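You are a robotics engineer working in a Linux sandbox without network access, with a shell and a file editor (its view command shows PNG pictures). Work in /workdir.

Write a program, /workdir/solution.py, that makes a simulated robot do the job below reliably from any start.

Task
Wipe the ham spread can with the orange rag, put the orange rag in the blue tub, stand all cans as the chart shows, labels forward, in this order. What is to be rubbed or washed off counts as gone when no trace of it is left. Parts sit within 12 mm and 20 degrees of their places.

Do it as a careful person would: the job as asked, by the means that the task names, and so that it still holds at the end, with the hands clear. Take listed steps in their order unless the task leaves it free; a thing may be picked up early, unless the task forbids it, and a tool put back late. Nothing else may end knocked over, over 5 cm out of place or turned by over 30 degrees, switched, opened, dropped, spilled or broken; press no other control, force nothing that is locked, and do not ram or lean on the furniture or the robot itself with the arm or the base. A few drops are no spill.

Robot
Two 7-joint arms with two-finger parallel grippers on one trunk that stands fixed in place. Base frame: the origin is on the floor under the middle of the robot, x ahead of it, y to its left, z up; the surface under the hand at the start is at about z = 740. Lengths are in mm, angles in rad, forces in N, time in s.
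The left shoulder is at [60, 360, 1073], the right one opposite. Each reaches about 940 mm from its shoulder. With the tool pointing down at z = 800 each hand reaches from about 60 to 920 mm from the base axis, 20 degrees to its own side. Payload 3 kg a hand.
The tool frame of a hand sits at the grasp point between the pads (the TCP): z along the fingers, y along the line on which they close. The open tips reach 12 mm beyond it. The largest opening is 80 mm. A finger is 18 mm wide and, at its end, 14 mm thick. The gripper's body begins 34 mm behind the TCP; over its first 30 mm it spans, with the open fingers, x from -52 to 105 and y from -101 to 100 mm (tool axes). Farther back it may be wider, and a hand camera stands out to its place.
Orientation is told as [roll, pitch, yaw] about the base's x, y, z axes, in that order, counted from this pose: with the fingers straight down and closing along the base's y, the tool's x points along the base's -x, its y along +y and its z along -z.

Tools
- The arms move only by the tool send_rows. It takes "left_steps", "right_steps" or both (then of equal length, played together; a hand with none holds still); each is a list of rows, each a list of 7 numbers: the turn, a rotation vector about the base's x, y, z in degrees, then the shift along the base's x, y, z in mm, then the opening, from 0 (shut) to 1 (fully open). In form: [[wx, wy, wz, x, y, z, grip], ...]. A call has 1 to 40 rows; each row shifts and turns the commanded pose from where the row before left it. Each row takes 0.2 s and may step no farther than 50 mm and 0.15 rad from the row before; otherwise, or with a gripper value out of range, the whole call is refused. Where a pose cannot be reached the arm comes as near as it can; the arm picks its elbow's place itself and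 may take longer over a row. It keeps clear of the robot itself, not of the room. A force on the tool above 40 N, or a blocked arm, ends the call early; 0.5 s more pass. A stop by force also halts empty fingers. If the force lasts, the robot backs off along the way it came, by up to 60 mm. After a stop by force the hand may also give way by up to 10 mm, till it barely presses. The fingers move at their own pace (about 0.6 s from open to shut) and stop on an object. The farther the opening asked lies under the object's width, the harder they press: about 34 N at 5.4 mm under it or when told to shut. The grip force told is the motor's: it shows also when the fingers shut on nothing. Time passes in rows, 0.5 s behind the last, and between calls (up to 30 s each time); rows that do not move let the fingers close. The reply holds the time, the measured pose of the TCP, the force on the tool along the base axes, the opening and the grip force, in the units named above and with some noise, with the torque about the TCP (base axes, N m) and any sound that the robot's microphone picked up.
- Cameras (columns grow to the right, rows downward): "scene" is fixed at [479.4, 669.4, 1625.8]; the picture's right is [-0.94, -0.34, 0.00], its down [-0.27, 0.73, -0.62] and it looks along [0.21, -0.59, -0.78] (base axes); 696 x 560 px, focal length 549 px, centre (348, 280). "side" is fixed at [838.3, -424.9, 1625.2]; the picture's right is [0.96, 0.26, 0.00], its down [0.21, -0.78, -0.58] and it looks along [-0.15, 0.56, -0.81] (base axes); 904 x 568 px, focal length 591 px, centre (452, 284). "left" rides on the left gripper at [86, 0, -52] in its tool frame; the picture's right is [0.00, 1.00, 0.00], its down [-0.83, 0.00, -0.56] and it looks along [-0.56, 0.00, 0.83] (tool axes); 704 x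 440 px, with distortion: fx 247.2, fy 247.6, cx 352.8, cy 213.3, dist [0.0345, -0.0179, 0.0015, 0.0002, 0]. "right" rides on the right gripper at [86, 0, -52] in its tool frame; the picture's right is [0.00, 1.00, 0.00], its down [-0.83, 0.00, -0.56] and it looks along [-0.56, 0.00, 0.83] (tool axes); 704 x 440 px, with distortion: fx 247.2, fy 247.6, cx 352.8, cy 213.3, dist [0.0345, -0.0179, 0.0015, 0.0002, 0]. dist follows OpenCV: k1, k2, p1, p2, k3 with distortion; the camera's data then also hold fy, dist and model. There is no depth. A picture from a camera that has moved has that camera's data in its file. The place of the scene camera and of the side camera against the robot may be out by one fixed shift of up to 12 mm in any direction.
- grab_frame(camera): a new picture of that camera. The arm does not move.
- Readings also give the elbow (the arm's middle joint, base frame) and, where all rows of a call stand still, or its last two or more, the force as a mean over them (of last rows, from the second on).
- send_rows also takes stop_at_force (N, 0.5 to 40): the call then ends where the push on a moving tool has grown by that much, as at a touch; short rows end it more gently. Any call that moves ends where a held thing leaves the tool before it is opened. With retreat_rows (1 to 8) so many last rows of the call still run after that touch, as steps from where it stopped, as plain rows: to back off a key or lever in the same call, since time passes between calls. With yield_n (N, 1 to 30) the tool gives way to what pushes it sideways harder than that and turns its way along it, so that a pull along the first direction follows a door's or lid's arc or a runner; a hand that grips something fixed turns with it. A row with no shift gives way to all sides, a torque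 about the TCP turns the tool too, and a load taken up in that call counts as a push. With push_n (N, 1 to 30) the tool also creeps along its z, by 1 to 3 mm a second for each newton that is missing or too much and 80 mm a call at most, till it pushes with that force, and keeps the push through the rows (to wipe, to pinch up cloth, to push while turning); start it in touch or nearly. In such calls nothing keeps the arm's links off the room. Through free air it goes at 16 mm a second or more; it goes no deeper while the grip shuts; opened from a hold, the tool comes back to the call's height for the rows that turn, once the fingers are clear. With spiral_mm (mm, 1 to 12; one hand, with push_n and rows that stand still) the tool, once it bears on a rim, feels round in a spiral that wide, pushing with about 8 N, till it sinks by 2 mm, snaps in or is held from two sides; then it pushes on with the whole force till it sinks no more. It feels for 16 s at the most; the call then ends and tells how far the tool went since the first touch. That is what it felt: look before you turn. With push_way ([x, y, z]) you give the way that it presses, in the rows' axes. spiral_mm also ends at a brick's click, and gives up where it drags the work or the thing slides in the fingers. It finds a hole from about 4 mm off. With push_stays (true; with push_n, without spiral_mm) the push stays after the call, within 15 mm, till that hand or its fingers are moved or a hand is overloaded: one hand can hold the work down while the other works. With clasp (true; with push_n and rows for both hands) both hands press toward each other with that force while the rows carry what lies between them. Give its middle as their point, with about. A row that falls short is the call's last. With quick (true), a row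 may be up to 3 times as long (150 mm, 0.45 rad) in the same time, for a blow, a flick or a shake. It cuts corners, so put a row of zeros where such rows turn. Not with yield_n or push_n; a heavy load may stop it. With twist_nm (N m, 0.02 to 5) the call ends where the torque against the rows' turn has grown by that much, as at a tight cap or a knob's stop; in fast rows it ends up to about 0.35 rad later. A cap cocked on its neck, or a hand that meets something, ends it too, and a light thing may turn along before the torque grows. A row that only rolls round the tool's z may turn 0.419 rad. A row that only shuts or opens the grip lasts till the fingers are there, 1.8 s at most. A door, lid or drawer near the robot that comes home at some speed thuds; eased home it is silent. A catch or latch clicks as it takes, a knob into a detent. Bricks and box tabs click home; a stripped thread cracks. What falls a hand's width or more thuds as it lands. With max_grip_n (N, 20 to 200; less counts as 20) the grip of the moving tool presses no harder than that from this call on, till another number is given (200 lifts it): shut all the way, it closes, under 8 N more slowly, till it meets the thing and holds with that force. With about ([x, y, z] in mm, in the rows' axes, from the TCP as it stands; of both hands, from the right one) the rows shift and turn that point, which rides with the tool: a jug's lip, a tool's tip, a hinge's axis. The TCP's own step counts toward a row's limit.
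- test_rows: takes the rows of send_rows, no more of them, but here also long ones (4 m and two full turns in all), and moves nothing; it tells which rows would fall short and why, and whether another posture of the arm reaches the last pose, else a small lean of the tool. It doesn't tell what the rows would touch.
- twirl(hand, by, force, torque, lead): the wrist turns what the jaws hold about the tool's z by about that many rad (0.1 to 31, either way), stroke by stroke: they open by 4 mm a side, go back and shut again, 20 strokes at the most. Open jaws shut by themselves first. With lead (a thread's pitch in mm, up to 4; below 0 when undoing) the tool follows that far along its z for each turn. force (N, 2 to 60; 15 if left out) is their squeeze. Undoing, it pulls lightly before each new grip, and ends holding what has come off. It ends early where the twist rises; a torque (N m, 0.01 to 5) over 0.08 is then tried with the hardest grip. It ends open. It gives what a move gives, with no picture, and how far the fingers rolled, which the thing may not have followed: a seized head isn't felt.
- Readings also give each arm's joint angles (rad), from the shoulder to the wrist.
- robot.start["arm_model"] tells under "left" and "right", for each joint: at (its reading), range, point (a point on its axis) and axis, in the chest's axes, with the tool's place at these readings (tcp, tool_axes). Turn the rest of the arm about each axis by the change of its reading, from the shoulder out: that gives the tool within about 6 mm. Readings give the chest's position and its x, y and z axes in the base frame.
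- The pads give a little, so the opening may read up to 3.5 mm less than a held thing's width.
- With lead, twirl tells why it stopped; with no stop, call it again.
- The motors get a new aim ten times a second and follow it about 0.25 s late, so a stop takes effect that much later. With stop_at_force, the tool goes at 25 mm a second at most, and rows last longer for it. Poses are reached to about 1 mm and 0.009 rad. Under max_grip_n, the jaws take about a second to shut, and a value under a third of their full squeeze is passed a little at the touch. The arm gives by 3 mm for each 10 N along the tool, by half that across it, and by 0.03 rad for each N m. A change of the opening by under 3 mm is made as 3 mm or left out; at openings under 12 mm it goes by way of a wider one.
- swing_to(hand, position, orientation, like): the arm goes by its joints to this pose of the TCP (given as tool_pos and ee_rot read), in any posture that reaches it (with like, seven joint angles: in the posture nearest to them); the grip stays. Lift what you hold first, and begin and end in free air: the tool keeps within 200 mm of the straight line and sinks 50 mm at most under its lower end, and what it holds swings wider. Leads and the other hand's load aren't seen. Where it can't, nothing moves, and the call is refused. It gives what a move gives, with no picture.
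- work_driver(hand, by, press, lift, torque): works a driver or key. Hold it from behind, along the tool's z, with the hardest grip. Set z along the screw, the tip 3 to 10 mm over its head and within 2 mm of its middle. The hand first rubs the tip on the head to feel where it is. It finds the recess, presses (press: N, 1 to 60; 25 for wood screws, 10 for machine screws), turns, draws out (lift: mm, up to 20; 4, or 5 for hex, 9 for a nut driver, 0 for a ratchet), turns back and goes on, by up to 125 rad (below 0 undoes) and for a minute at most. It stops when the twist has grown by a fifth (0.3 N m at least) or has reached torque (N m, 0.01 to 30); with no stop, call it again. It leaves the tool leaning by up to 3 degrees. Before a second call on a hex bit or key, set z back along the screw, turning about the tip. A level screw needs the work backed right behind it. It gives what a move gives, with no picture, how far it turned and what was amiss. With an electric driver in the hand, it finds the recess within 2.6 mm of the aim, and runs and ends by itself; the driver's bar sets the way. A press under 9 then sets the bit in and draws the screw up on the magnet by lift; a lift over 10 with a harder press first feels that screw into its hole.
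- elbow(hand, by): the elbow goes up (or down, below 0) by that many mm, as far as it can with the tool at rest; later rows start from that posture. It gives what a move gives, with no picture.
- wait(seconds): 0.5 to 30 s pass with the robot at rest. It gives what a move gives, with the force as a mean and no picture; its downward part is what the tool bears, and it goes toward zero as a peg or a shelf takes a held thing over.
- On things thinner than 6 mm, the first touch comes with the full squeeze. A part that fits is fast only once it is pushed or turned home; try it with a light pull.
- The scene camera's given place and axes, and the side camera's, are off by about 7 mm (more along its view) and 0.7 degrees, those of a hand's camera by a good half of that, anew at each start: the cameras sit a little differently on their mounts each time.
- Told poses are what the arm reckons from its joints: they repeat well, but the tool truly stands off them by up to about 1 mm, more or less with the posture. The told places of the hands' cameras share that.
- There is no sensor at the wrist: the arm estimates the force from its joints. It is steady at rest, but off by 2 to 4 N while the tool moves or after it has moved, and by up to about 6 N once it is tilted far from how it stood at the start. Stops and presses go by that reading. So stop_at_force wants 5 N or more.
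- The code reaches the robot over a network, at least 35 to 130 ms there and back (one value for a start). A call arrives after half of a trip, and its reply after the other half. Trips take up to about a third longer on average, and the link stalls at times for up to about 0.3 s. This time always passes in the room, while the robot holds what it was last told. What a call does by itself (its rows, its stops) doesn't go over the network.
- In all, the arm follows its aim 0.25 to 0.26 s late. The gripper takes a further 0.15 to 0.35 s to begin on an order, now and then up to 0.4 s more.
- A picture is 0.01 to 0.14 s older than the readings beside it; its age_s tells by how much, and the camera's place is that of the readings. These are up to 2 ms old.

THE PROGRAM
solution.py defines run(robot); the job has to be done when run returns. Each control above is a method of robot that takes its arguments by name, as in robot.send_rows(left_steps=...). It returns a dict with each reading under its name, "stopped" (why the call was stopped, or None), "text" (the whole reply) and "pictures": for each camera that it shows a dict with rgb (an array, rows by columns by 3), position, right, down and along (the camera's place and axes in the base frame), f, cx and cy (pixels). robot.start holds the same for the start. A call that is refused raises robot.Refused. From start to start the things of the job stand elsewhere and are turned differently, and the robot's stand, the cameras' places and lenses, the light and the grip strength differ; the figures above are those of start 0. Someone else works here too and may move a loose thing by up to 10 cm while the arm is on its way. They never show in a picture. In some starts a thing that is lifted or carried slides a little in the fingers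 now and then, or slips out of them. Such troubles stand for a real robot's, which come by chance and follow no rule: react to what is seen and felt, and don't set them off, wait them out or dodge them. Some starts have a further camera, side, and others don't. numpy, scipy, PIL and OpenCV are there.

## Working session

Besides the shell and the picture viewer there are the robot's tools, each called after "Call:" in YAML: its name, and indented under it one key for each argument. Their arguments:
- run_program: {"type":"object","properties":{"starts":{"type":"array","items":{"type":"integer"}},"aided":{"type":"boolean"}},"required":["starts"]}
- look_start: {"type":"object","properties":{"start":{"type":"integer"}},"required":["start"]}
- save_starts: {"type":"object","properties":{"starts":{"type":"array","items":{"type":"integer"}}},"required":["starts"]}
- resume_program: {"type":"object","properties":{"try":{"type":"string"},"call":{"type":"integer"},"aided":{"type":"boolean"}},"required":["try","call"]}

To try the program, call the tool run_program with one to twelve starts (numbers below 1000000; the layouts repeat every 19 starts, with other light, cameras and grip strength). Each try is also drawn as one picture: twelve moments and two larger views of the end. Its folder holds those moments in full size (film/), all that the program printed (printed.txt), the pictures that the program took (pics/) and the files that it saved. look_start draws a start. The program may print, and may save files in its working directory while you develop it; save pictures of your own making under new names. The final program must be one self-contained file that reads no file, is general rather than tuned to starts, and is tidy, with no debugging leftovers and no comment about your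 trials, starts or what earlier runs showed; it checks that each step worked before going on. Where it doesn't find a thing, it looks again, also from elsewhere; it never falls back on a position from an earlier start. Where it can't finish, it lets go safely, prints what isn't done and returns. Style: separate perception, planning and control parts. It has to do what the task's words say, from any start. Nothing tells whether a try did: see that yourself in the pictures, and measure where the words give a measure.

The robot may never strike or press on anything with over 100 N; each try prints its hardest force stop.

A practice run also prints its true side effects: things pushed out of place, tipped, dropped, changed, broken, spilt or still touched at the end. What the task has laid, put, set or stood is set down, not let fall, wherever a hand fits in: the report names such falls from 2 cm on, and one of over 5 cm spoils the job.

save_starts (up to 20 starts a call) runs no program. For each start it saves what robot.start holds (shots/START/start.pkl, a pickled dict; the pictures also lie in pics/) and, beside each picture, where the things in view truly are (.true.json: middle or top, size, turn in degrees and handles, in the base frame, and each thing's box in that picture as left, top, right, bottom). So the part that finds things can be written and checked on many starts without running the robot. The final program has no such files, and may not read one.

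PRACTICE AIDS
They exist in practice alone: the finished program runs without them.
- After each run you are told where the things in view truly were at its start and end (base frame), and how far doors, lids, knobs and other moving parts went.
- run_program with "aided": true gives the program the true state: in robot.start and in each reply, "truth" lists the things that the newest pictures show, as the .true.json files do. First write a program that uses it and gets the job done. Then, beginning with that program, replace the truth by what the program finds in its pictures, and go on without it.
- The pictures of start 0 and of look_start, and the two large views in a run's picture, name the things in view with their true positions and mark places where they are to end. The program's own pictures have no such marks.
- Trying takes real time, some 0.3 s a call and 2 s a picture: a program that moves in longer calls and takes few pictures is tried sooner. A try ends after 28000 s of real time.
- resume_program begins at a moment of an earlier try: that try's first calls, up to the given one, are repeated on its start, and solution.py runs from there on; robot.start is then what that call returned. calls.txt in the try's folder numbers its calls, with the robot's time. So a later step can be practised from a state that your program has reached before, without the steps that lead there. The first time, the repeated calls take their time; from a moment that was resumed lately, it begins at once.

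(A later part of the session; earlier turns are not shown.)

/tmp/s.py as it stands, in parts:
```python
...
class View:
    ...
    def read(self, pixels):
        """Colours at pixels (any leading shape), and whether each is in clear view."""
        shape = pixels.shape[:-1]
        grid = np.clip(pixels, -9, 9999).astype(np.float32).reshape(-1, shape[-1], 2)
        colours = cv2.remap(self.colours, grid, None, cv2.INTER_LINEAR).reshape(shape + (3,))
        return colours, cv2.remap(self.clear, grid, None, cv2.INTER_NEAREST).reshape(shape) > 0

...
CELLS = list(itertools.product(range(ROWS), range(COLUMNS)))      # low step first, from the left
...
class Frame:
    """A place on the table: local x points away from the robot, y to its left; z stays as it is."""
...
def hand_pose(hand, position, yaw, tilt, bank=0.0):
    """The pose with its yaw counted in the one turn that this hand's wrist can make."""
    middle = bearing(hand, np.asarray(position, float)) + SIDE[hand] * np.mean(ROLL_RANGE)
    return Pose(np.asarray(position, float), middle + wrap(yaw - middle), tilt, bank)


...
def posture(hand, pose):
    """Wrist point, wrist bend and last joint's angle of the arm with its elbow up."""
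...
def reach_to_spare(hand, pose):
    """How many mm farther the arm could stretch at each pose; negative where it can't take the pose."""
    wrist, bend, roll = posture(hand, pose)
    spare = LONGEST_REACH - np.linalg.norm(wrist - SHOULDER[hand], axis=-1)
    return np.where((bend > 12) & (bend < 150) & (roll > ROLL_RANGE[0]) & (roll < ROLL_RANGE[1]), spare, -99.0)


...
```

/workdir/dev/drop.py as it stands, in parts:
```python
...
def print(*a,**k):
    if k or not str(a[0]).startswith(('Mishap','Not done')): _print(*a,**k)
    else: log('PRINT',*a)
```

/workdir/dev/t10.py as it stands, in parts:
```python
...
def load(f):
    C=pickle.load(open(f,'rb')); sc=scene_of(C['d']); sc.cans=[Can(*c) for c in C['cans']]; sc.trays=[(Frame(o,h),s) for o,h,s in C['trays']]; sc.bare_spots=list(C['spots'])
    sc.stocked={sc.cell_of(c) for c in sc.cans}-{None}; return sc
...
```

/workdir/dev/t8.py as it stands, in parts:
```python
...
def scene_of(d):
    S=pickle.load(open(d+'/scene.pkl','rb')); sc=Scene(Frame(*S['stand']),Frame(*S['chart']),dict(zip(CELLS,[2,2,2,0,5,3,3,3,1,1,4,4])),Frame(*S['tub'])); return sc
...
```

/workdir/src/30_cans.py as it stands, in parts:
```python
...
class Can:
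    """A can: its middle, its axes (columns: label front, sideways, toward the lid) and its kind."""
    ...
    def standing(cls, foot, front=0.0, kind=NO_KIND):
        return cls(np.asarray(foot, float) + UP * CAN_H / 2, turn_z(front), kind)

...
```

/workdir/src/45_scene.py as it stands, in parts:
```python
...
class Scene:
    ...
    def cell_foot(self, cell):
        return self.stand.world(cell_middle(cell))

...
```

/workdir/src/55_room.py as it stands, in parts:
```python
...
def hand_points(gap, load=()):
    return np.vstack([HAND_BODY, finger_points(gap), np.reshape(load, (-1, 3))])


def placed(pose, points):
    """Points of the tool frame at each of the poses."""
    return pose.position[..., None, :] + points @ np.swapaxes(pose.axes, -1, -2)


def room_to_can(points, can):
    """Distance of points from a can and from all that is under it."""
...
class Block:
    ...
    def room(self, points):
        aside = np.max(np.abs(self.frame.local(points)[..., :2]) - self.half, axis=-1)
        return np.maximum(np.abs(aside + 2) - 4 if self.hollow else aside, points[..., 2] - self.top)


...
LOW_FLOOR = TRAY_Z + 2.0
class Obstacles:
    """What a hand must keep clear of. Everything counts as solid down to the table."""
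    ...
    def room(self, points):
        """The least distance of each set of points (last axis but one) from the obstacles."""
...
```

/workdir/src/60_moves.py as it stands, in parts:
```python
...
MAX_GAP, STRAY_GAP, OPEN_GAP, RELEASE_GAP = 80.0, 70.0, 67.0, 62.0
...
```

Call:
run_program:
  starts: [200,201,202,203,204,205,206,207,208,209,210,211]

```text
start 200: the program ran to its end; ended at 799 s after 435 calls; force stops 0; side effects: none; picture: runs/015_start200/film.png
truly, at the start (base frame, mm): ham spread can middle [775.0, -242.0, 788.0], turned -89.0 degrees; orange rag middle [596.0, 105.0, 750.0], its own corners [[599.0, 209.0, 749.0], [664.0, 122.0, 743.0], [574.0, 12.0, 766.0], [658.0, 71.0, 753.0]], 53% lying open; rag tub top [603.0, -66.0, 744.0], turned -89.0 degrees; cream corn can middle [808.0, 427.0, 788.0], turned 40.0 degrees; tomato paste can middle [730.0, 398.0, 788.0], turned -140.0 degrees; herring can middle [652.0, 370.0, 788.0], turned -35.0 degrees; herring can middle [836.0, 348.0, 788.0], turned -115.0 degrees; coconut cream can middle [758.0, 319.0, 788.0], turned -55.0 degrees; chicken loaf can middle [680.0, 291.0, 788.0], turned -90.0 degrees; coconut cream can middle [855.0, -262.0, 788.0], turned -94.0 degrees; cream corn can middle [694.0, -221.0, 788.0], turned -164.0 degrees; tomato paste can middle [834.0, -344.0, 788.0], turned 46.0 degrees; herring can middle [754.0, -323.0, 788.0], turned -24.0 degrees; tomato paste can middle [673.0, -302.0, 788.0], turned -139.0 degrees; right delivery tray middle [764.0, -282.0, 751.0], turned -104.0 degrees; left delivery tray middle [744.0, 359.0, 751.0], turned -70.0 degrees
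truly, at the end (base frame, mm): ham spread can middle [721.0, -81.0, 806.0], turned -88.0 degrees; orange rag middle [604.0, -84.0, 761.0], its own corners [[575.0, -23.0, 747.0], [617.0, -22.0, 777.0], [602.0, -84.0, 747.0], [644.0, -41.0, 750.0]], 34% lying open; rag tub top [603.0, -86.0, 744.0], turned -86.0 degrees; cream corn can middle [839.0, 161.0, 850.0], turned -87.0 degrees; tomato paste can middle [711.0, 157.0, 806.0], turned -87.0 degrees; herring can middle [779.0, 80.0, 828.0], turned -88.0 degrees; herring can middle [782.0, 0.0, 828.0], turned -88.0 degrees; coconut cream can middle [847.0, 3.0, 850.0], turned -87.0 degrees; chicken loaf can middle [775.0, 159.0, 828.0], turned -88.0 degrees; coconut cream can middle [851.0, -75.0, 850.0], turned -87.0 degrees; cream corn can middle [843.0, 82.0, 850.0], turned -87.0 degrees; tomato paste can middle [715.0, 78.0, 806.0], turned -86.0 degrees; herring can middle [785.0, -78.0, 828.0], turned -87.0 degrees; tomato paste can middle [719.0, -3.0, 806.0], turned -86.0 degrees; left delivery tray middle [744.0, 359.0, 751.0], turned -70.0 degrees
Mishap: stopped in row 6 (left hand): the held thing left the tool; the commanded pose is now the measured one

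start 201: the program ran to its end; ended at 735 s after 391 calls; force stops 0; side effects: none; picture: runs/015_start201/film.png
truly, at the start (base frame, mm): ham spread can middle [702.0, -466.0, 788.0], turned -94.0 degrees; orange rag middle [612.0, -85.0, 750.0], its own corners [[644.0, 14.0, 749.0], [682.0, -87.0, 743.0], [561.0, -169.0, 762.0], [663.0, -135.0, 752.0]], 53% lying open; rag tub top [585.0, -253.0, 744.0], turned -100.0 degrees; cream corn can middle [862.0, 113.0, 788.0], turned 3.0 degrees; tomato paste can middle [783.0, 137.0, 788.0], turned -177.0 degrees; herring can middle [704.0, 162.0, 788.0], turned -72.0 degrees; herring can middle [837.0, 32.0, 788.0], turned -152.0 degrees; coconut cream can middle [758.0, 57.0, 788.0], turned -92.0 degrees; chicken loaf can middle [679.0, 82.0, 788.0], turned -127.0 degrees; coconut cream can middle [781.0, -492.0, 788.0], turned -99.0 degrees; cream corn can middle [623.0, -439.0, 788.0], turned -169.0 degrees; tomato paste can middle [754.0, -572.0, 788.0], turned 41.0 degrees; herring can middle [675.0, -545.0, 788.0], turned -29.0 degrees; tomato paste can middle [597.0, -519.0, 788.0], turned -144.0 degrees; right delivery tray middle [689.0, -505.0, 751.0], turned -109.0 degrees
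truly, at the end (base frame, mm): ham spread can middle [682.0, -299.0, 806.0], turned -105.0 degrees; orange rag middle [581.0, -251.0, 760.0], its own corners [[576.0, -224.0, 747.0], [601.0, -189.0, 752.0], [625.0, -262.0, 752.0], [634.0, -211.0, 760.0]], 32% lying open; rag tub top [582.0, -252.0, 744.0], turned -101.0 degrees; cream corn can middle [864.0, -97.0, 850.0], turned -103.0 degrees; tomato paste can middle [719.0, -145.0, 806.0], turned -103.0 degrees; herring can middle [782.0, -159.0, 828.0], turned -104.0 degrees; herring can middle [763.0, -237.0, 828.0], turned -104.0 degrees; coconut cream can middle [825.0, -251.0, 850.0], turned -104.0 degrees; chicken loaf can middle [801.0, -84.0, 828.0], turned -104.0 degrees; coconut cream can middle [807.0, -329.0, 850.0], turned -103.0 degrees; cream corn can middle [845.0, -175.0, 850.0], turned -103.0 degrees; tomato paste can middle [701.0, -221.0, 806.0], turned -103.0 degrees; herring can middle [745.0, -314.0, 828.0], turned -104.0 degrees; tomato paste can middle [738.0, -68.0, 806.0], turned -103.0 degrees; blue tub middle [582.0, -252.0, 760.0], turned -101.0 degrees; right delivery tray middle [689.0, -506.0, 751.0], turned -109.0 degrees
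Mishap: the herring can lies askew in the fingers

start 202: the program ran to its end; ended at 790 s after 412 calls; force stops 0; side effects: none; picture: runs/015_start202/film.png
truly, at the start (base frame, mm): ham spread can middle [805.0, -241.0, 788.0], turned -92.0 degrees; orange rag middle [600.0, 104.0, 751.0], its own corners [[602.0, 207.0, 749.0], [667.0, 121.0, 743.0], [588.0, 23.0, 780.0], [662.0, 70.0, 755.0]], 51% lying open; rag tub top [611.0, -54.0, 744.0], turned -87.0 degrees; cream corn can middle [758.0, 430.0, 788.0], turned 46.0 degrees; tomato paste can middle [684.0, 393.0, 788.0], turned -134.0 degrees; herring can middle [610.0, 356.0, 788.0], turned -29.0 degrees; herring can middle [796.0, 354.0, 788.0], turned -109.0 degrees; coconut cream can middle [721.0, 318.0, 788.0], turned -49.0 degrees; chicken loaf can middle [647.0, 281.0, 788.0], turned -84.0 degrees; coconut cream can middle [884.0, -266.0, 788.0], turned -97.0 degrees; cream corn can middle [726.0, -216.0, 788.0], turned -167.0 degrees; tomato paste can middle [859.0, -346.0, 788.0], turned 43.0 degrees; herring can middle [780.0, -321.0, 788.0], turned -27.0 degrees; tomato paste can middle [701.0, -296.0, 788.0], turned -142.0 degrees; blue tub middle [611.0, -54.0, 760.0], turned -87.0 degrees; left delivery tray middle [703.0, 355.0, 751.0], turned -64.0 degrees
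truly, at the end (base frame, mm): ham spread can middle [728.0, -83.0, 806.0], turned -87.0 degrees; orange rag middle [607.0, -62.0, 761.0], its own corners [[568.0, -126.0, 758.0], [564.0, -37.0, 747.0], [593.0, -67.0, 750.0], [572.0, -3.0, 748.0]], 35% lying open; rag tub top [609.0, -54.0, 744.0], turned -87.0 degrees; cream corn can middle [843.0, 161.0, 850.0], turned -87.0 degrees; tomato paste can middle [715.0, 155.0, 806.0], turned -86.0 degrees; herring can middle [783.0, 79.0, 828.0], turned -87.0 degrees; herring can middle [786.0, 1.0, 828.0], turned -86.0 degrees; coconut cream can middle [851.0, 2.0, 850.0], turned -87.0 degrees; chicken loaf can middle [780.0, 158.0, 828.0], turned -87.0 degrees; coconut cream can middle [856.0, -80.0, 850.0], turned -87.0 degrees; cream corn can middle [848.0, 81.0, 850.0], turned -87.0 degrees; tomato paste can middle [719.0, 76.0, 806.0], turned -85.0 degrees; herring can middle [791.0, -80.0, 828.0], turned -87.0 degrees; tomato paste can middle [723.0, -5.0, 806.0], turned -87.0 degrees; left delivery tray middle [703.0, 355.0, 751.0], turned -64.0 degrees
Mishap: stopped in row 14 (right hand): the held thing left the tool; the commanded pose is now the measured one

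start 203: the program ran to its end; ended at 592 s after 320 calls; force stops 0; side effects: none; picture: runs/015_start203/film.png
truly, at the start (base frame, mm): ham spread can middle [709.0, -183.0, 788.0], turned -75.0 degrees; orange rag middle [592.0, 118.0, 751.0], its own corners [[590.0, 221.0, 749.0], [659.0, 137.0, 743.0], [584.0, 36.0, 780.0], [655.0, 85.0, 755.0]], 51% lying open; rag tub top [609.0, -40.0, 744.0], turned -85.0 degrees; cream corn can middle [863.0, 400.0, 788.0], turned 6.0 degrees; tomato paste can middle [783.0, 420.0, 788.0], turned -174.0 degrees; herring can middle [702.0, 440.0, 788.0], turned -69.0 degrees; herring can middle [843.0, 319.0, 788.0], turned -149.0 degrees; coconut cream can middle [763.0, 338.0, 788.0], turned -89.0 degrees; chicken loaf can middle [682.0, 358.0, 788.0], turned -124.0 degrees; coconut cream can middle [792.0, -183.0, 788.0], turned -80.0 degrees; cream corn can middle [626.0, -184.0, 788.0], turned -150.0 degrees; tomato paste can middle [792.0, -267.0, 788.0], turned 60.0 degrees; herring can middle [709.0, -267.0, 788.0], turned -10.0 degrees; tomato paste can middle [626.0, -268.0, 788.0], turned -125.0 degrees; left delivery tray middle [773.0, 379.0, 751.0], turned -104.0 degrees; right delivery tray middle [709.0, -225.0, 751.0], turned -90.0 degrees
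truly, at the end (base frame, mm): ham spread can middle [726.0, -63.0, 806.0], turned -85.0 degrees; orange rag middle [610.0, -46.0, 759.0], its own corners [[566.0, 12.0, 748.0], [633.0, 18.0, 747.0], [607.0, -66.0, 749.0], [648.0, 1.0, 748.0]], 36% lying open; rag tub top [607.0, -40.0, 744.0], turned -85.0 degrees; cream corn can middle [840.0, 105.0, 850.0], turned -85.0 degrees; tomato paste can middle [705.0, 172.0, 806.0], turned -85.0 degrees; herring can middle [775.0, 99.0, 828.0], turned -85.0 degrees; herring can middle [782.0, 20.0, 828.0], turned -85.0 degrees; coconut cream can middle [847.0, 25.0, 850.0], turned -85.0 degrees; chicken loaf can middle [769.0, 178.0, 828.0], turned -85.0 degrees; coconut cream can middle [855.0, -51.0, 850.0], turned -85.0 degrees; cream corn can middle [832.0, 184.0, 850.0], turned -84.0 degrees; tomato paste can middle [712.0, 94.0, 806.0], turned -85.0 degrees; herring can middle [790.0, -57.0, 828.0], turned -85.0 degrees; tomato paste can middle [719.0, 16.0, 806.0], turned -85.0 degrees

start 204: the program ran to its end; ended at 706 s after 386 calls; force stops 0; side effects: none; picture: runs/015_start204/film.png
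truly, at the start (base frame, mm): ham spread can middle [706.0, -396.0, 788.0], turned -87.0 degrees; orange rag middle [618.0, -39.0, 750.0], its own corners [[646.0, 61.0, 749.0], [688.0, -38.0, 743.0], [565.0, -131.0, 754.0], [671.0, -87.0, 752.0]], 54% lying open; rag tub top [593.0, -215.0, 744.0], turned -100.0 degrees; cream corn can middle [927.0, 214.0, 788.0], turned 14.0 degrees; tomato paste can middle [844.0, 223.0, 788.0], turned -166.0 degrees; herring can middle [762.0, 231.0, 788.0], turned -61.0 degrees; herring can middle [918.0, 130.0, 788.0], turned -141.0 degrees; coconut cream can middle [835.0, 139.0, 788.0], turned -81.0 degrees; chicken loaf can middle [753.0, 148.0, 788.0], turned -116.0 degrees; coconut cream can middle [787.0, -414.0, 788.0], turned -92.0 degrees; cream corn can middle [625.0, -378.0, 788.0], turned -162.0 degrees; tomato paste can middle [769.0, -496.0, 788.0], turned 48.0 degrees; herring can middle [688.0, -478.0, 788.0], turned -22.0 degrees; tomato paste can middle [607.0, -460.0, 788.0], turned -137.0 degrees; right delivery tray middle [697.0, -437.0, 751.0], turned -102.0 degrees; blue tub middle [593.0, -215.0, 760.0], turned -100.0 degrees
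truly, at the end (base frame, mm): ham spread can middle [698.0, -249.0, 806.0], turned -102.0 degrees; orange rag middle [585.0, -217.0, 761.0], its own corners [[546.0, -228.0, 758.0], [607.0, -166.0, 747.0], [637.0, -223.0, 750.0], [612.0, -151.0, 748.0]], 31% lying open; rag tub top [593.0, -215.0, 744.0], turned -100.0 degrees; cream corn can middle [868.0, -39.0, 850.0], turned -100.0 degrees; tomato paste can middle [744.0, -15.0, 806.0], turned -100.0 degrees; herring can middle [776.0, -183.0, 828.0], turned -101.0 degrees; herring can middle [791.0, -105.0, 828.0], turned -101.0 degrees; coconut cream can middle [839.0, -197.0, 850.0], turned -101.0 degrees; chicken loaf can middle [807.0, -28.0, 828.0], turned -101.0 degrees; coconut cream can middle [825.0, -273.0, 850.0], turned -101.0 degrees; cream corn can middle [854.0, -119.0, 850.0], turned -101.0 degrees; tomato paste can middle [713.0, -171.0, 806.0], turned -100.0 degrees; herring can middle [761.0, -262.0, 828.0], turned -101.0 degrees; tomato paste can middle [729.0, -94.0, 806.0], turned -101.0 degrees; blue tub middle [593.0, -215.0, 760.0], turned -100.0 degrees; right delivery tray middle [697.0, -437.0, 751.0], turned -103.0 degrees

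start 205: the program ran to its end; ended at 632 s after 342 calls; force stops 0; side effects: none; picture: runs/015_start205/film.png
truly, at the start (base frame, mm): ham spread can middle [726.0, -246.0, 788.0], turned -83.0 degrees; orange rag middle [599.0, 91.0, 751.0], its own corners [[603.0, 194.0, 749.0], [667.0, 107.0, 743.0], [583.0, 3.0, 774.0], [661.0, 56.0, 754.0]], 52% lying open; rag tub top [609.0, -74.0, 744.0], turned -87.0 degrees; cream corn can middle [833.0, 387.0, 788.0], turned 13.0 degrees; tomato paste can middle [751.0, 397.0, 788.0], turned -167.0 degrees; herring can middle [669.0, 407.0, 788.0], turned -62.0 degrees; herring can middle [823.0, 304.0, 788.0], turned -142.0 degrees; coconut cream can middle [741.0, 314.0, 788.0], turned -82.0 degrees; chicken loaf can middle [658.0, 324.0, 788.0], turned -117.0 degrees; coconut cream can middle [808.0, -257.0, 788.0], turned -88.0 degrees; cream corn can middle [643.0, -235.0, 788.0], turned -158.0 degrees; tomato paste can middle [796.0, -340.0, 788.0], turned 52.0 degrees; herring can middle [714.0, -329.0, 788.0], turned -18.0 degrees; tomato paste can middle [632.0, -318.0, 788.0], turned -133.0 degrees; right delivery tray middle [720.0, -287.0, 751.0], turned -98.0 degrees; blue tub middle [609.0, -74.0, 760.0], turned -87.0 degrees
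truly, at the end (base frame, mm): ham spread can middle [727.0, -97.0, 806.0], turned -88.0 degrees; orange rag middle [611.0, -73.0, 761.0], its own corners [[602.0, -74.0, 747.0], [601.0, -15.0, 749.0], [650.0, -43.0, 758.0], [631.0, -7.0, 763.0]], 31% lying open; rag tub top [609.0, -74.0, 744.0], turned -87.0 degrees; cream corn can middle [843.0, 148.0, 850.0], turned -87.0 degrees; tomato paste can middle [715.0, 141.0, 806.0], turned -87.0 degrees; herring can middle [783.0, 65.0, 828.0], turned -88.0 degrees; herring can middle [785.0, -14.0, 828.0], turned -86.0 degrees; coconut cream can middle [851.0, -11.0, 850.0], turned -88.0 degrees; chicken loaf can middle [780.0, 143.0, 828.0], turned -88.0 degrees; coconut cream can middle [855.0, -89.0, 850.0], turned -87.0 degrees; cream corn can middle [848.0, 67.0, 850.0], turned -87.0 degrees; tomato paste can middle [719.0, 62.0, 806.0], turned -87.0 degrees; herring can middle [790.0, -94.0, 828.0], turned -87.0 degrees; tomato paste can middle [722.0, -17.0, 806.0], turned -87.0 degrees; right delivery tray middle [720.0, -287.0, 751.0], turned -98.0 degrees; left delivery tray middle [746.0, 356.0, 751.0], turned -97.0 degrees

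start 206: the program ran to its end; ended at 788 s after 432 calls; force stops 0; side effects: none; picture: runs/015_start206/film.png
truly, at the start (base frame, mm): ham spread can middle [759.0, -156.0, 788.0], turned -47.0 degrees; orange rag middle [581.0, 175.0, 750.0], its own corners [[571.0, 278.0, 749.0], [646.0, 200.0, 743.0], [573.0, 82.0, 769.0], [647.0, 149.0, 753.0]], 52% lying open; rag tub top [623.0, 13.0, 744.0], turned -78.0 degrees; cream corn can middle [813.0, 511.0, 788.0], turned 29.0 degrees; tomato paste can middle [731.0, 499.0, 788.0], turned -151.0 degrees; herring can middle [648.0, 486.0, 788.0], turned -46.0 degrees; herring can middle [825.0, 428.0, 788.0], turned -126.0 degrees; coconut cream can middle [743.0, 416.0, 788.0], turned -66.0 degrees; chicken loaf can middle [661.0, 403.0, 788.0], turned -101.0 degrees; coconut cream can middle [832.0, -117.0, 788.0], turned -52.0 degrees; cream corn can middle [686.0, -195.0, 788.0], turned -122.0 degrees; tomato paste can middle [872.0, -191.0, 788.0], turned 88.0 degrees; herring can middle [799.0, -230.0, 788.0], turned 18.0 degrees; tomato paste can middle [726.0, -269.0, 788.0], turned -97.0 degrees; blue tub middle [623.0, 13.0, 760.0], turned -78.0 degrees; right delivery tray middle [779.0, -193.0, 751.0], turned -62.0 degrees
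truly, at the end (base frame, mm): ham spread can middle [730.0, 6.0, 806.0], turned -80.0 degrees; orange rag middle [624.0, 10.0, 761.0], its own corners [[610.0, 22.0, 747.0], [598.0, 75.0, 747.0], [626.0, -38.0, 752.0], [639.0, 77.0, 750.0]], 34% lying open; rag tub top [622.0, 13.0, 744.0], turned -78.0 degrees; cream corn can middle [816.0, 263.0, 850.0], turned -80.0 degrees; tomato paste can middle [690.0, 240.0, 806.0], turned -80.0 degrees; herring can middle [766.0, 173.0, 828.0], turned -80.0 degrees; herring can middle [779.0, 95.0, 828.0], turned -80.0 degrees; coconut cream can middle [844.0, 107.0, 850.0], turned -80.0 degrees; chicken loaf can middle [753.0, 251.0, 828.0], turned -81.0 degrees; coconut cream can middle [857.0, 29.0, 850.0], turned -80.0 degrees; cream corn can middle [830.0, 184.0, 850.0], turned -79.0 degrees; tomato paste can middle [703.0, 163.0, 806.0], turned -80.0 degrees; herring can middle [793.0, 17.0, 828.0], turned -81.0 degrees; tomato paste can middle [716.0, 83.0, 806.0], turned -80.0 degrees; left delivery tray middle [737.0, 457.0, 751.0], turned -81.0 degrees
Mishap: stopped in row 5 (left hand): the held thing left the tool; the commanded pose is now the measured one
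Mishap: stopped in row 5 (right hand): the held thing left the tool; the commanded pose is now the measured one

start 207: the program ran to its end; ended at 621 s after 319 calls; force stops 0; side effects: none; picture: runs/015_start207/film.png
truly, at the start (base frame, mm): ham spread can middle [752.0, -209.0, 788.0], turned -100.0 degrees; orange rag middle [599.0, 132.0, 751.0], its own corners [[598.0, 235.0, 749.0], [665.0, 150.0, 743.0], [590.0, 49.0, 780.0], [662.0, 99.0, 755.0]], 51% lying open; rag tub top [615.0, -27.0, 744.0], turned -85.0 degrees; cream corn can middle [873.0, 380.0, 788.0], turned 8.0 degrees; tomato paste can middle [791.0, 398.0, 788.0], turned -172.0 degrees; herring can middle [710.0, 415.0, 788.0], turned -67.0 degrees; herring can middle [855.0, 298.0, 788.0], turned -147.0 degrees; coconut cream can middle [774.0, 315.0, 788.0], turned -87.0 degrees; chicken loaf can middle [692.0, 333.0, 788.0], turned -122.0 degrees; coconut cream can middle [827.0, -243.0, 788.0], turned -105.0 degrees; cream corn can middle [676.0, -174.0, 788.0], turned -175.0 degrees; tomato paste can middle [792.0, -319.0, 788.0], turned 35.0 degrees; herring can middle [717.0, -285.0, 788.0], turned -35.0 degrees; tomato paste can middle [641.0, -250.0, 788.0], turned -150.0 degrees; blue tub middle [615.0, -27.0, 760.0], turned -85.0 degrees; right delivery tray middle [734.0, -247.0, 751.0], turned -115.0 degrees
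truly, at the end (base frame, mm): ham spread can middle [732.0, -51.0, 806.0], turned -85.0 degrees; orange rag middle [617.0, -23.0, 761.0], its own corners [[586.0, 37.0, 754.0], [621.0, 36.0, 772.0], [625.0, -11.0, 747.0], [655.0, 21.0, 759.0]], 33% lying open; rag tub top [615.0, -27.0, 744.0], turned -85.0 degrees; cream corn can middle [846.0, 118.0, 850.0], turned -85.0 degrees; tomato paste can middle [712.0, 187.0, 806.0], turned -85.0 degrees; herring can middle [783.0, 112.0, 828.0], turned -86.0 degrees; herring can middle [788.0, 33.0, 828.0], turned -85.0 degrees; coconut cream can middle [854.0, 38.0, 850.0], turned -86.0 degrees; chicken loaf can middle [776.0, 191.0, 828.0], turned -86.0 degrees; coconut cream can middle [858.0, -41.0, 850.0], turned -85.0 degrees; cream corn can middle [840.0, 196.0, 850.0], turned -85.0 degrees; tomato paste can middle [719.0, 107.0, 806.0], turned -85.0 degrees; herring can middle [796.0, -47.0, 828.0], turned -85.0 degrees; tomato paste can middle [726.0, 27.0, 806.0], turned -85.0 degrees

start 208: the program ran to its end; ended at 664 s after 351 calls; force stops 0; side effects: none; picture: runs/015_start208/film.png
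truly, at the start (base frame, mm): ham spread can middle [692.0, -255.0, 788.0], turned -83.0 degrees; orange rag middle [611.0, 62.0, 751.0], its own corners [[619.0, 165.0, 749.0], [679.0, 74.0, 743.0], [594.0, -19.0, 780.0], [670.0, 24.0, 755.0]], 51% lying open; rag tub top [613.0, -97.0, 744.0], turned -90.0 degrees; cream corn can middle [778.0, 348.0, 788.0], turned 22.0 degrees; tomato paste can middle [695.0, 345.0, 788.0], turned -158.0 degrees; herring can middle [612.0, 343.0, 788.0], turned -53.0 degrees; herring can middle [780.0, 264.0, 788.0], turned -133.0 degrees; coconut cream can middle [697.0, 261.0, 788.0], turned -73.0 degrees; chicken loaf can middle [614.0, 259.0, 788.0], turned -108.0 degrees; coconut cream can middle [774.0, -266.0, 788.0], turned -88.0 degrees; cream corn can middle [610.0, -244.0, 788.0], turned -158.0 degrees; tomato paste can middle [763.0, -349.0, 788.0], turned 52.0 degrees; herring can middle [681.0, -338.0, 788.0], turned -18.0 degrees; tomato paste can middle [598.0, -327.0, 788.0], turned -133.0 degrees; right delivery tray middle [686.0, -296.0, 751.0], turned -98.0 degrees; left delivery tray middle [696.0, 303.0, 751.0], turned -88.0 degrees
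truly, at the end (base frame, mm): ham spread can middle [726.0, -134.0, 806.0], turned -90.0 degrees; orange rag middle [602.0, -104.0, 761.0], its own corners [[564.0, -41.0, 751.0], [640.0, -48.0, 747.0], [578.0, -132.0, 749.0], [651.0, -74.0, 746.0]], 34% lying open; rag tub top [607.0, -96.0, 744.0], turned -90.0 degrees; cream corn can middle [856.0, 25.0, 850.0], turned -90.0 degrees; tomato paste can middle [728.0, 106.0, 806.0], turned -89.0 degrees; herring can middle [792.0, 27.0, 828.0], turned -91.0 degrees; herring can middle [792.0, -54.0, 828.0], turned -91.0 degrees; coconut cream can middle [858.0, -53.0, 850.0], turned -90.0 degrees; chicken loaf can middle [794.0, 105.0, 828.0], turned -91.0 degrees; coconut cream can middle [854.0, -133.0, 850.0], turned -91.0 degrees; cream corn can middle [857.0, 105.0, 850.0], turned -91.0 degrees; tomato paste can middle [728.0, -53.0, 806.0], turned -90.0 degrees; herring can middle [791.0, -134.0, 828.0], turned -90.0 degrees; tomato paste can middle [729.0, 29.0, 806.0], turned -89.0 degrees; right delivery tray middle [686.0, -296.0, 751.0], turned -98.0 degrees; left delivery tray middle [696.0, 303.0, 751.0], turned -88.0 degrees

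start 209: the program ran to its end; ended at 705 s after 378 calls; force stops 0; side effects: none; picture: runs/015_start209/film.png
truly, at the start (base frame, mm): ham spread can middle [747.0, -111.0, 788.0], turned -66.0 degrees; orange rag middle [578.0, 182.0, 750.0], its own corners [[566.0, 286.0, 749.0], [642.0, 209.0, 743.0], [561.0, 75.0, 750.0], [645.0, 158.0, 752.0]], 54% lying open; rag tub top [614.0, 9.0, 744.0], turned -75.0 degrees; cream corn can middle [824.0, 480.0, 788.0], turned 26.0 degrees; tomato paste can middle [742.0, 471.0, 788.0], turned -154.0 degrees; herring can middle [659.0, 462.0, 788.0], turned -49.0 degrees; herring can middle [833.0, 397.0, 788.0], turned -129.0 degrees; coconut cream can middle [751.0, 388.0, 788.0], turned -69.0 degrees; chicken loaf can middle [668.0, 379.0, 788.0], turned -104.0 degrees; coconut cream can middle [829.0, -99.0, 788.0], turned -71.0 degrees; cream corn can middle [665.0, -124.0, 788.0], turned -141.0 degrees; tomato paste can middle [842.0, -182.0, 788.0], turned 69.0 degrees; herring can middle [760.0, -195.0, 788.0], turned -1.0 degrees; tomato paste can middle [678.0, -207.0, 788.0], turned -116.0 degrees; right delivery tray middle [753.0, -153.0, 751.0], turned -81.0 degrees; blue tub middle [614.0, 9.0, 760.0], turned -75.0 degrees
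truly, at the end (base frame, mm): ham spread can middle [729.0, 17.0, 806.0], turned -80.0 degrees; orange rag middle [616.0, 9.0, 762.0], its own corners [[572.0, -5.0, 747.0], [621.0, 63.0, 749.0], [650.0, 33.0, 750.0], [639.0, 73.0, 756.0]], 30% lying open; rag tub top [614.0, 9.0, 744.0], turned -75.0 degrees; cream corn can middle [826.0, 196.0, 850.0], turned -79.0 degrees; tomato paste can middle [685.0, 249.0, 806.0], turned -79.0 degrees; herring can middle [764.0, 187.0, 828.0], turned -79.0 degrees; herring can middle [777.0, 106.0, 828.0], turned -80.0 degrees; coconut cream can middle [840.0, 119.0, 850.0], turned -79.0 degrees; chicken loaf can middle [748.0, 261.0, 828.0], turned -80.0 degrees; coconut cream can middle [854.0, 40.0, 850.0], turned -80.0 degrees; cream corn can middle [811.0, 274.0, 850.0], turned -79.0 degrees; tomato paste can middle [700.0, 172.0, 806.0], turned -80.0 degrees; herring can middle [793.0, 29.0, 828.0], turned -80.0 degrees; tomato paste can middle [715.0, 94.0, 806.0], turned -79.0 degrees; left delivery tray middle [746.0, 430.0, 751.0], turned -84.0 degrees
Mishap: the tomato paste can is not where it should be

start 210: the program ran to its end; ended at 709 s after 383 calls; force stops 0; side effects: none; picture: runs/015_start210/film.png
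truly, at the start (base frame, mm): ham spread can middle [814.0, -143.0, 788.0], turned -97.0 degrees; orange rag middle [597.0, 179.0, 751.0], its own corners [[586.0, 281.0, 749.0], [661.0, 203.0, 743.0], [595.0, 96.0, 780.0], [662.0, 152.0, 755.0]], 51% lying open; rag tub top [627.0, 23.0, 744.0], turned -80.0 degrees; cream corn can middle [719.0, 462.0, 788.0], turned 18.0 degrees; tomato paste can middle [636.0, 465.0, 788.0], turned -162.0 degrees; herring can middle [553.0, 468.0, 788.0], turned -57.0 degrees; herring can middle [716.0, 378.0, 788.0], turned -137.0 degrees; coconut cream can middle [633.0, 381.0, 788.0], turned -77.0 degrees; chicken loaf can middle [550.0, 384.0, 788.0], turned -112.0 degrees; coconut cream can middle [891.0, -173.0, 788.0], turned -102.0 degrees; cream corn can middle [737.0, -112.0, 788.0], turned -172.0 degrees; tomato paste can middle [860.0, -251.0, 788.0], turned 38.0 degrees; herring can middle [783.0, -221.0, 788.0], turned -32.0 degrees; tomato paste can middle [706.0, -190.0, 788.0], turned -147.0 degrees; blue tub middle [627.0, 23.0, 760.0], turned -80.0 degrees; right delivery tray middle [798.0, -182.0, 751.0], turned -112.0 degrees
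truly, at the end (base frame, mm): ham spread can middle [745.0, 10.0, 806.0], turned -80.0 degrees; orange rag middle [622.0, 14.0, 761.0], its own corners [[610.0, 50.0, 747.0], [627.0, 83.0, 755.0], [593.0, -52.0, 752.0], [661.0, 70.0, 750.0]], 35% lying open; rag tub top [625.0, 22.0, 744.0], turned -80.0 degrees; cream corn can middle [832.0, 266.0, 850.0], turned -81.0 degrees; tomato paste can middle [705.0, 244.0, 806.0], turned -80.0 degrees; herring can middle [781.0, 176.0, 828.0], turned -81.0 degrees; herring can middle [795.0, 98.0, 828.0], turned -80.0 degrees; coconut cream can middle [859.0, 110.0, 850.0], turned -81.0 degrees; chicken loaf can middle [767.0, 255.0, 828.0], turned -81.0 degrees; coconut cream can middle [872.0, 31.0, 850.0], turned -80.0 degrees; cream corn can middle [845.0, 188.0, 850.0], turned -79.0 degrees; tomato paste can middle [719.0, 165.0, 806.0], turned -79.0 degrees; herring can middle [808.0, 22.0, 828.0], turned -81.0 degrees; tomato paste can middle [732.0, 88.0, 806.0], turned -80.0 degrees; left delivery tray middle [635.0, 423.0, 751.0], turned -92.0 degrees
Mishap: stopped in row 5 (right hand): the held thing left the tool; the commanded pose is now the measured one

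start 211: the program ran to its end; ended at 590 s after 320 calls; force stops 0; side effects: none; picture: runs/015_start211/film.png
truly, at the start (base frame, mm): ham spread can middle [726.0, -190.0, 788.0], turned -68.0 degrees; orange rag middle [593.0, 110.0, 751.0], its own corners [[595.0, 213.0, 749.0], [660.0, 127.0, 743.0], [580.0, 26.0, 778.0], [655.0, 76.0, 754.0]], 51% lying open; rag tub top [596.0, -52.0, 744.0], turned -88.0 degrees; cream corn can middle [822.0, 404.0, 788.0], turned 11.0 degrees; tomato paste can middle [740.0, 417.0, 788.0], turned -169.0 degrees; herring can middle [658.0, 429.0, 788.0], turned -64.0 degrees; herring can middle [810.0, 321.0, 788.0], turned -144.0 degrees; coconut cream can middle [727.0, 333.0, 788.0], turned -84.0 degrees; chicken loaf can middle [645.0, 346.0, 788.0], turned -119.0 degrees; coconut cream can middle [808.0, -179.0, 788.0], turned -73.0 degrees; cream corn can middle [643.0, -200.0, 788.0], turned -143.0 degrees; tomato paste can middle [819.0, -262.0, 788.0], turned 67.0 degrees; herring can middle [736.0, -273.0, 788.0], turned -3.0 degrees; tomato paste can middle [654.0, -284.0, 788.0], turned -118.0 degrees; right delivery tray middle [731.0, -231.0, 751.0], turned -83.0 degrees; left delivery tray middle [734.0, 375.0, 751.0], turned -99.0 degrees
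truly, at the end (base frame, mm): ham spread can middle [721.0, -76.0, 806.0], turned -88.0 degrees; orange rag middle [599.0, -58.0, 759.0], its own corners [[551.0, -34.0, 748.0], [583.0, 8.0, 747.0], [588.0, -108.0, 750.0], [619.0, 10.0, 751.0]], 35% lying open; rag tub top [596.0, -52.0, 744.0], turned -88.0 degrees; cream corn can middle [840.0, 88.0, 850.0], turned -87.0 degrees; tomato paste can middle [709.0, 162.0, 806.0], turned -87.0 degrees; herring can middle [776.0, 84.0, 828.0], turned -87.0 degrees; herring can middle [780.0, 5.0, 828.0], turned -87.0 degrees; coconut cream can middle [844.0, 9.0, 850.0], turned -87.0 degrees; chicken loaf can middle [772.0, 164.0, 828.0], turned -88.0 degrees; coconut cream can middle [848.0, -69.0, 850.0], turned -87.0 degrees; cream corn can middle [836.0, 167.0, 850.0], turned -87.0 degrees; tomato paste can middle [712.0, 83.0, 806.0], turned -86.0 degrees; herring can middle [785.0, -73.0, 828.0], turned -87.0 degrees; tomato paste can middle [716.0, 3.0, 806.0], turned -87.0 degrees; left delivery tray middle [734.0, 375.0, 751.0], turned -99.0 degrees
```

```bash
cd /workdir && for s in 201 209; do grep -B11 -A2 -m1 MISHAP runs/015_start$s/log.txt | grep -v "pic " | cut -c1-190 | sed -E 's/stopped in row.*asked.*/TOUCH/'; echo; done; for d in runs/015*; do echo -n "${d: -3}: "; grep -E "smear_on|rag_in_tub" $d/log.txt | sed -E 's/.*smear_on /s/; s/.*float64\((.*)\)\)/o\1/; s/.*None.*/-/' | tr '\n' ' '; echo; done; grep -E "find_tub|MISHAP" runs/015_start200/log.txt | cut -c1-80
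```

```text
MOVE left herring can [836.4  32.3 788. ] L0 -> [620. -84. 784.] L0 yaw -60->-30 tilt 22->22 bank 0 held [10.9  0.  26.9]
  swing_to right 0.312 -> 0.01 [ 0.9  0.  -0.1] None
  send left 1 {} 382.8 [449.8, 420.1, 1060.2] F [-1.5, 1.9, 1.4] gap 66.5 None
  find_again herring can [837.6  32.3 788. ] moved [ 1.1 -0.   0. ] m 0.87 
  send left 10 {'stop_at_force': 9.0} 390.8 [837.9, 32.6, 816.4] F [1.2, 1.9, 2.5] gap 66.5 None
  send left 1 {} 392.7 [838.0, 32.6, 816.5] F [1.4, 1.8, 2.4] gap 53.6 None
  fit_held moved [-0.4  0.   0.2] spin 0.8 m 0.84 
  fit_held moved [ 0.2  0.  -0.4] spin -0.2 m 0.87 
MISHAP the herring can lies askew in the fingers
  send left 1 {} 398.5 [619.4, -83.9, 915.5] F [-2.9, 0.3, -1.4] gap 53.6 None

  send right 18 {'stop_at_force': 12.0} 281.5 [582.7, 182.7, 831.8] F [1.4, 0.8, 0.0] gap 53.5 None
  fit_held moved [ 0.1  0.  -0.1] spin -0.2 m 0.92 
  send right 8 {'stop_at_force': 5.0} 284.9 [583.9, 182.7, 808.7] F [2.6, 0.3, 0.4] gap 53.5 TOUCH
  send right 1 {} 286.1 [583.4, 183.6, 808.8] F [1.8, 0.0, 1.7] gap 61.7 None
  find_again tomato paste can [584.5 182.8 784. ] moved [ 0.5 -0.2  0. ] m 0.93 
MOVE left tomato paste can [584.5 182.8 784. ] L0 -> (0, 1) L0 yaw -115->-28 tilt 0->-0 bank 0 held [ 0.  0. 24.]
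  send left 1 {} 295.3 [450.5, 419.8, 1060.7] F [-1.4, 0.7, 0.0] gap 66.7 None
  find_again None
MISHAP the tomato paste can is not where it should be

200: - - s0.143 s0.008   pic 19 right lay_rag_in_tub 153.3   pic 20 right lay_rag_in_tub 154.9 o0.0 s0.005 o0.0 o0.0 
201: - - s0.139 s0.005   pic 19 right lay_rag_in_tub 150.2   pic 20 right lay_rag_in_tub 152.0 o0.0 s0.007 o0.0 o0.0 
202: - - s0.15 s0.004   pic 19 right lay_rag_in_tub 156.5   pic 20 right lay_rag_in_tub 158.2 o0.0 s0.005 o12.0 o0.0   pic 100 right lay_rag_in_tub 647.8   pic 101 right lay_rag_in_tub 649.5 o36.0 o0.0   pic 104 right lay_rag_in_tub 686.3   pic 105 right lay_rag_in_tub 688.0 o0.0 s0.006 o0.0 
203: - - s0.137 s0.005   pic 19 right lay_rag_in_tub 152.5   pic 20 right lay_rag_in_tub 154.2 o0.0 s0.003 o0.0 
204: - - s0.139 s0.005   pic 19 right lay_rag_in_tub 144.8   pic 20 right lay_rag_in_tub 146.4 o0.0 s0.004 o0.0 
205: - - - - s0.141 s0.007   pic 21 right lay_rag_in_tub 163.3   pic 22 right lay_rag_in_tub 165.0 o0.0 s0.006 o0.0 
206: - - s0.139 s0.007   pic 19 right lay_rag_in_tub 157.7   pic 20 right lay_rag_in_tub 163.1 o0.0 s0.006 o0.0 o0.0 o0.0 
207: - - s0.139 s0.002   pic 19 right lay_rag_in_tub 160.1   pic 20 right lay_rag_in_tub 162.1 o0.0 s0.002 o0.0 
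208: - - s0.142 s0.003   pic 19 right lay_rag_in_tub 152.6   pic 20 right lay_rag_in_tub 154.4 o0.0 s0.006 o0.0 
209: - - s0.132 s0.003   pic 19 right lay_rag_in_tub 158.0   pic 20 right lay_rag_in_tub 163.5 o0.0 s0.01 o0.0 o0.0 
210: - - s0.142 s0.004   pic 19 right lay_rag_in_tub 157.2   pic 20 right lay_rag_in_tub 163.0 o0.0 s0.012 o0.0 o0.0 
211: - - s0.136 s0.005   pic 19 right lay_rag_in_tub 154.5   pic 20 right lay_rag_in_tub 156.1 o0.0 s0.008 o4.0 
  find_tub (array([602.5, -65. ]), 0.0)
  find_tub (array([602.5, -67. ]), 0.0)
  find_tub (array([602.5, -65. ]), 0.0)
MISHAP stopped in row 6 (left hand): the held thing left the tool; the commanded
  find_tub (array([602.5, -85. ]), 6.0)
  find_tub (array([602.5, -85. ]), 6.0)
```

```bash
cd /workdir && grep -A26 -m1 MISHAP runs/015_start209/log.txt | grep -E "find_cans|MOVE" | cut -c1-460; grep -B2 -m1 MISHAP runs/015_start209/log.txt | head -1; grep -E "^MOVE|MISHAP" runs/015_start201/log.txt | cut -c1-130 | head -9;  grep -nE "MISHAP|rag_in_tub \(|pic .* take_rag" runs/015_start202/log.txt | cut -c1-100; cat > /tmp/d2.py <<'E'
exec(open('/workdir/dev/t8.py').read().split("if __name__")[0])
d='/workdir/runs/015_start201'; sc=scene_of(d); S=pickle.load(open(d+'/scene.pkl','rb')); sc.trays=[(Frame(*a),h) for a,h in S['trays']]
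sc.cans=[Can.standing(sc.cell_foot(c)) for c in CELLS[:4]]
for yaw in(-32,-31,-30,-29,-28):
    p=hand_pose('left',np.array([619.4,-83.9,812.5]),yaw,22.); P=placed(p,hand_points(RELEASE_GAP))
    print(yaw,reach_to_spare('left',p),posture('left',p)[1:],[room_to_can(P,c).min().round(1) for c in sc.cans],Obstacles(sc,floor=LOW_FLOOR).room(P))
E
python3 /tmp/d2.py
```

```text
  find_cans 12 4:[829.8 -99.  788. ]-161/0.95 2:[715.5  93.7 806. ]-169/0.91 2:[685.6 250.2 806. ]-169/0.90 5:[668.8 379.  788. ]167/0.90 4:[751.6 387.5 788. ]-159/0.89 3:[ 760.1 -194.7  788. ]-91/0.87 0:[729.8  16.9 806. ]-170/0.87 3:[659.9 462.3 788. ]-139/0.83 1:[825.1 480.6 788. ]-63/0.79 3:[834. 397. 788.]142/0.78 1:[ 665.6 -123.8  788. ]129/0.73 2:[556.9 265.7 788. ]99/0.65
MOVE left tomato paste can [556.9 265.7 788. ] L0 -> (0, 1) L0 yaw -125->-33 tilt 0->-0 bank 0 held [ 0.  0. 24.]
  pic 42 left look_at 299.3
MOVE right tomato paste can [ 595.4 -518.9  788. ] L0 -> (0, 0) L0 yaw 30->70 tilt 0->-0 bank 0 held [ 0.  0. 24.]
MOVE right ham spread can [ 702.3 -466.   788. ] L0 -> (0, 3) L0 yaw 35->24 tilt 0->-0 bank 0 held [ 0.  0. 24.]
MOVE right tomato paste can [ 752.6 -571.3  788. ] L0 -> (0, 2) L0 yaw 100->-46 tilt 0->-0 bank 0 held [ 0.  0. 29.]
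MOVE left tomato paste can [783.6 137.3 788. ] L0 -> (0, 1) L0 yaw -145->-71 tilt 12->12 bank 0 held [ 5.   0.  23.5]
MOVE right herring can [ 674.1 -544.9  788. ] L0 -> (1, 3) L0 yaw 75->-1 tilt 0->-0 bank 0 held [ 0.  0. 24.]
MOVE right chicken loaf can [678.6  81.5 788. ] L0 -> (1, 0) L0 yaw 110->134 tilt 0->-0 bank 0 held [ 0.  0. 24.]
MOVE right herring can [703.7 161.9 788. ] L0 -> (1, 1) L0 yaw 55->23 tilt 12->12 bank 0 held [ 5.   0.  23.5]
MOVE left herring can [836.4  32.3 788. ] L0 -> [620. -84. 784.] L0 yaw -60->-30 tilt 22->22 bank 0 held [10.9  0.  26.9]
MISHAP the herring can lies askew in the fingers
21:  rag_in_tub (None, 0.0)
24:  pic 15 right take_rag 86.5
25:  rag_in_tub (None, 0.0)
44:  rag_in_tub ((array([610.7, -61. , 760. ]), 1856), np.float64(0.0))
247:MISHAP stopped in row 14 (right hand): the held thing left the tool; the commanded pose is now t
270:  rag_in_tub ((array([612. , -59.7, 760. ]), 1893), np.float64(12.0))
272:  pic 98 right take_rag 609.5
273:  rag_in_tub ((array([610. , -62.9, 760. ]), 1728), np.float64(0.0))
283:  rag_in_tub ((array([609.9, -53.9, 760. ]), 1820), np.float64(36.0))
285:  pic 102 right take_rag 653.0
286:  rag_in_tub ((array([609. , -54.3, 760. ]), 1738), np.float64(0.0))
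296:  rag_in_tub ((array([606.6, -53.9, 760. ]), 1871), np.float64(0.0))
338:  rag_in_tub ((array([607.9, -50.9, 760. ]), 1868), np.float64(0.0))
-32 -99.0 (np.float64(11.766179768164905), np.float64(15.949848021749524)) [np.float64(56.0), np.float64(58.3), np.float64(98.4), np.float64(140.5)] 44.98514648157713
-31 -99.0 (np.float64(11.95382374129822), np.float64(18.309702301212447)) [np.float64(56.6), np.float64(58.3), np.float64(98.4), np.float64(138.9)] 44.9543575477434
-30 148.80601449641836 (np.float64(12.164452257473576), np.float64(20.623248680284753)) [np.float64(57.3), np.float64(58.2), np.float64(98.5), np.float64(137.2)] 44.938247115155406
-29 148.35707527289242 (np.float64(12.396753569560362), np.float64(22.887370748456625)) [np.float64(58.0), np.float64(58.1), np.float64(98.5), np.float64(135.6)] 44.936820091207
-28 147.8779749780996 (np.float64(12.64941193408379), np.float64(25.09975599055216)) [np.float64(57.9), np.float64(58.1), np.float64(98.6), np.float64(134.0)] 44.95007691058355
```

```bash
cd /workdir && python3 - <<'E'
import pickle,glob,numpy as np,json
print(json.dumps([x for x in json.load(open(glob.glob('shots/0/pics/*scene*.true.json')[0])) if ' can' not in x['name'][-4:]] if glob.glob('shots/0/pics/*scene*.true.json') else glob.glob('shots/*/*')[:5])[:1500])
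names={}
for f in sorted(glob.glob('runs/01[0-3]*/pics.pkl')):
    P=pickle.load(open(f,'rb')); first={}; out={}
    for i,p in enumerate(P):
        for x in p['truth'] or []:
            if x['name'].endswith(' can') or x['name']=='orange rag': continue
            c=np.array(x.get('centre',x.get('top',[0,0,0]))); n=x['name']; names[n]=names.get(n,0)+1
            first.setdefault(n,c); d=np.linalg.norm(c-first[n])
            if d>(1.5 if 'stand' in n else 25) and n not in out: out[n]=(i,p['tag'],round(d))
    if out: print(f[5:-9],out)
print(names)
E
```

```text
Traceback (most recent call last):
  File "<stdin>", line 2, in <module>
TypeError: string indices must be integers, not 'str'
```

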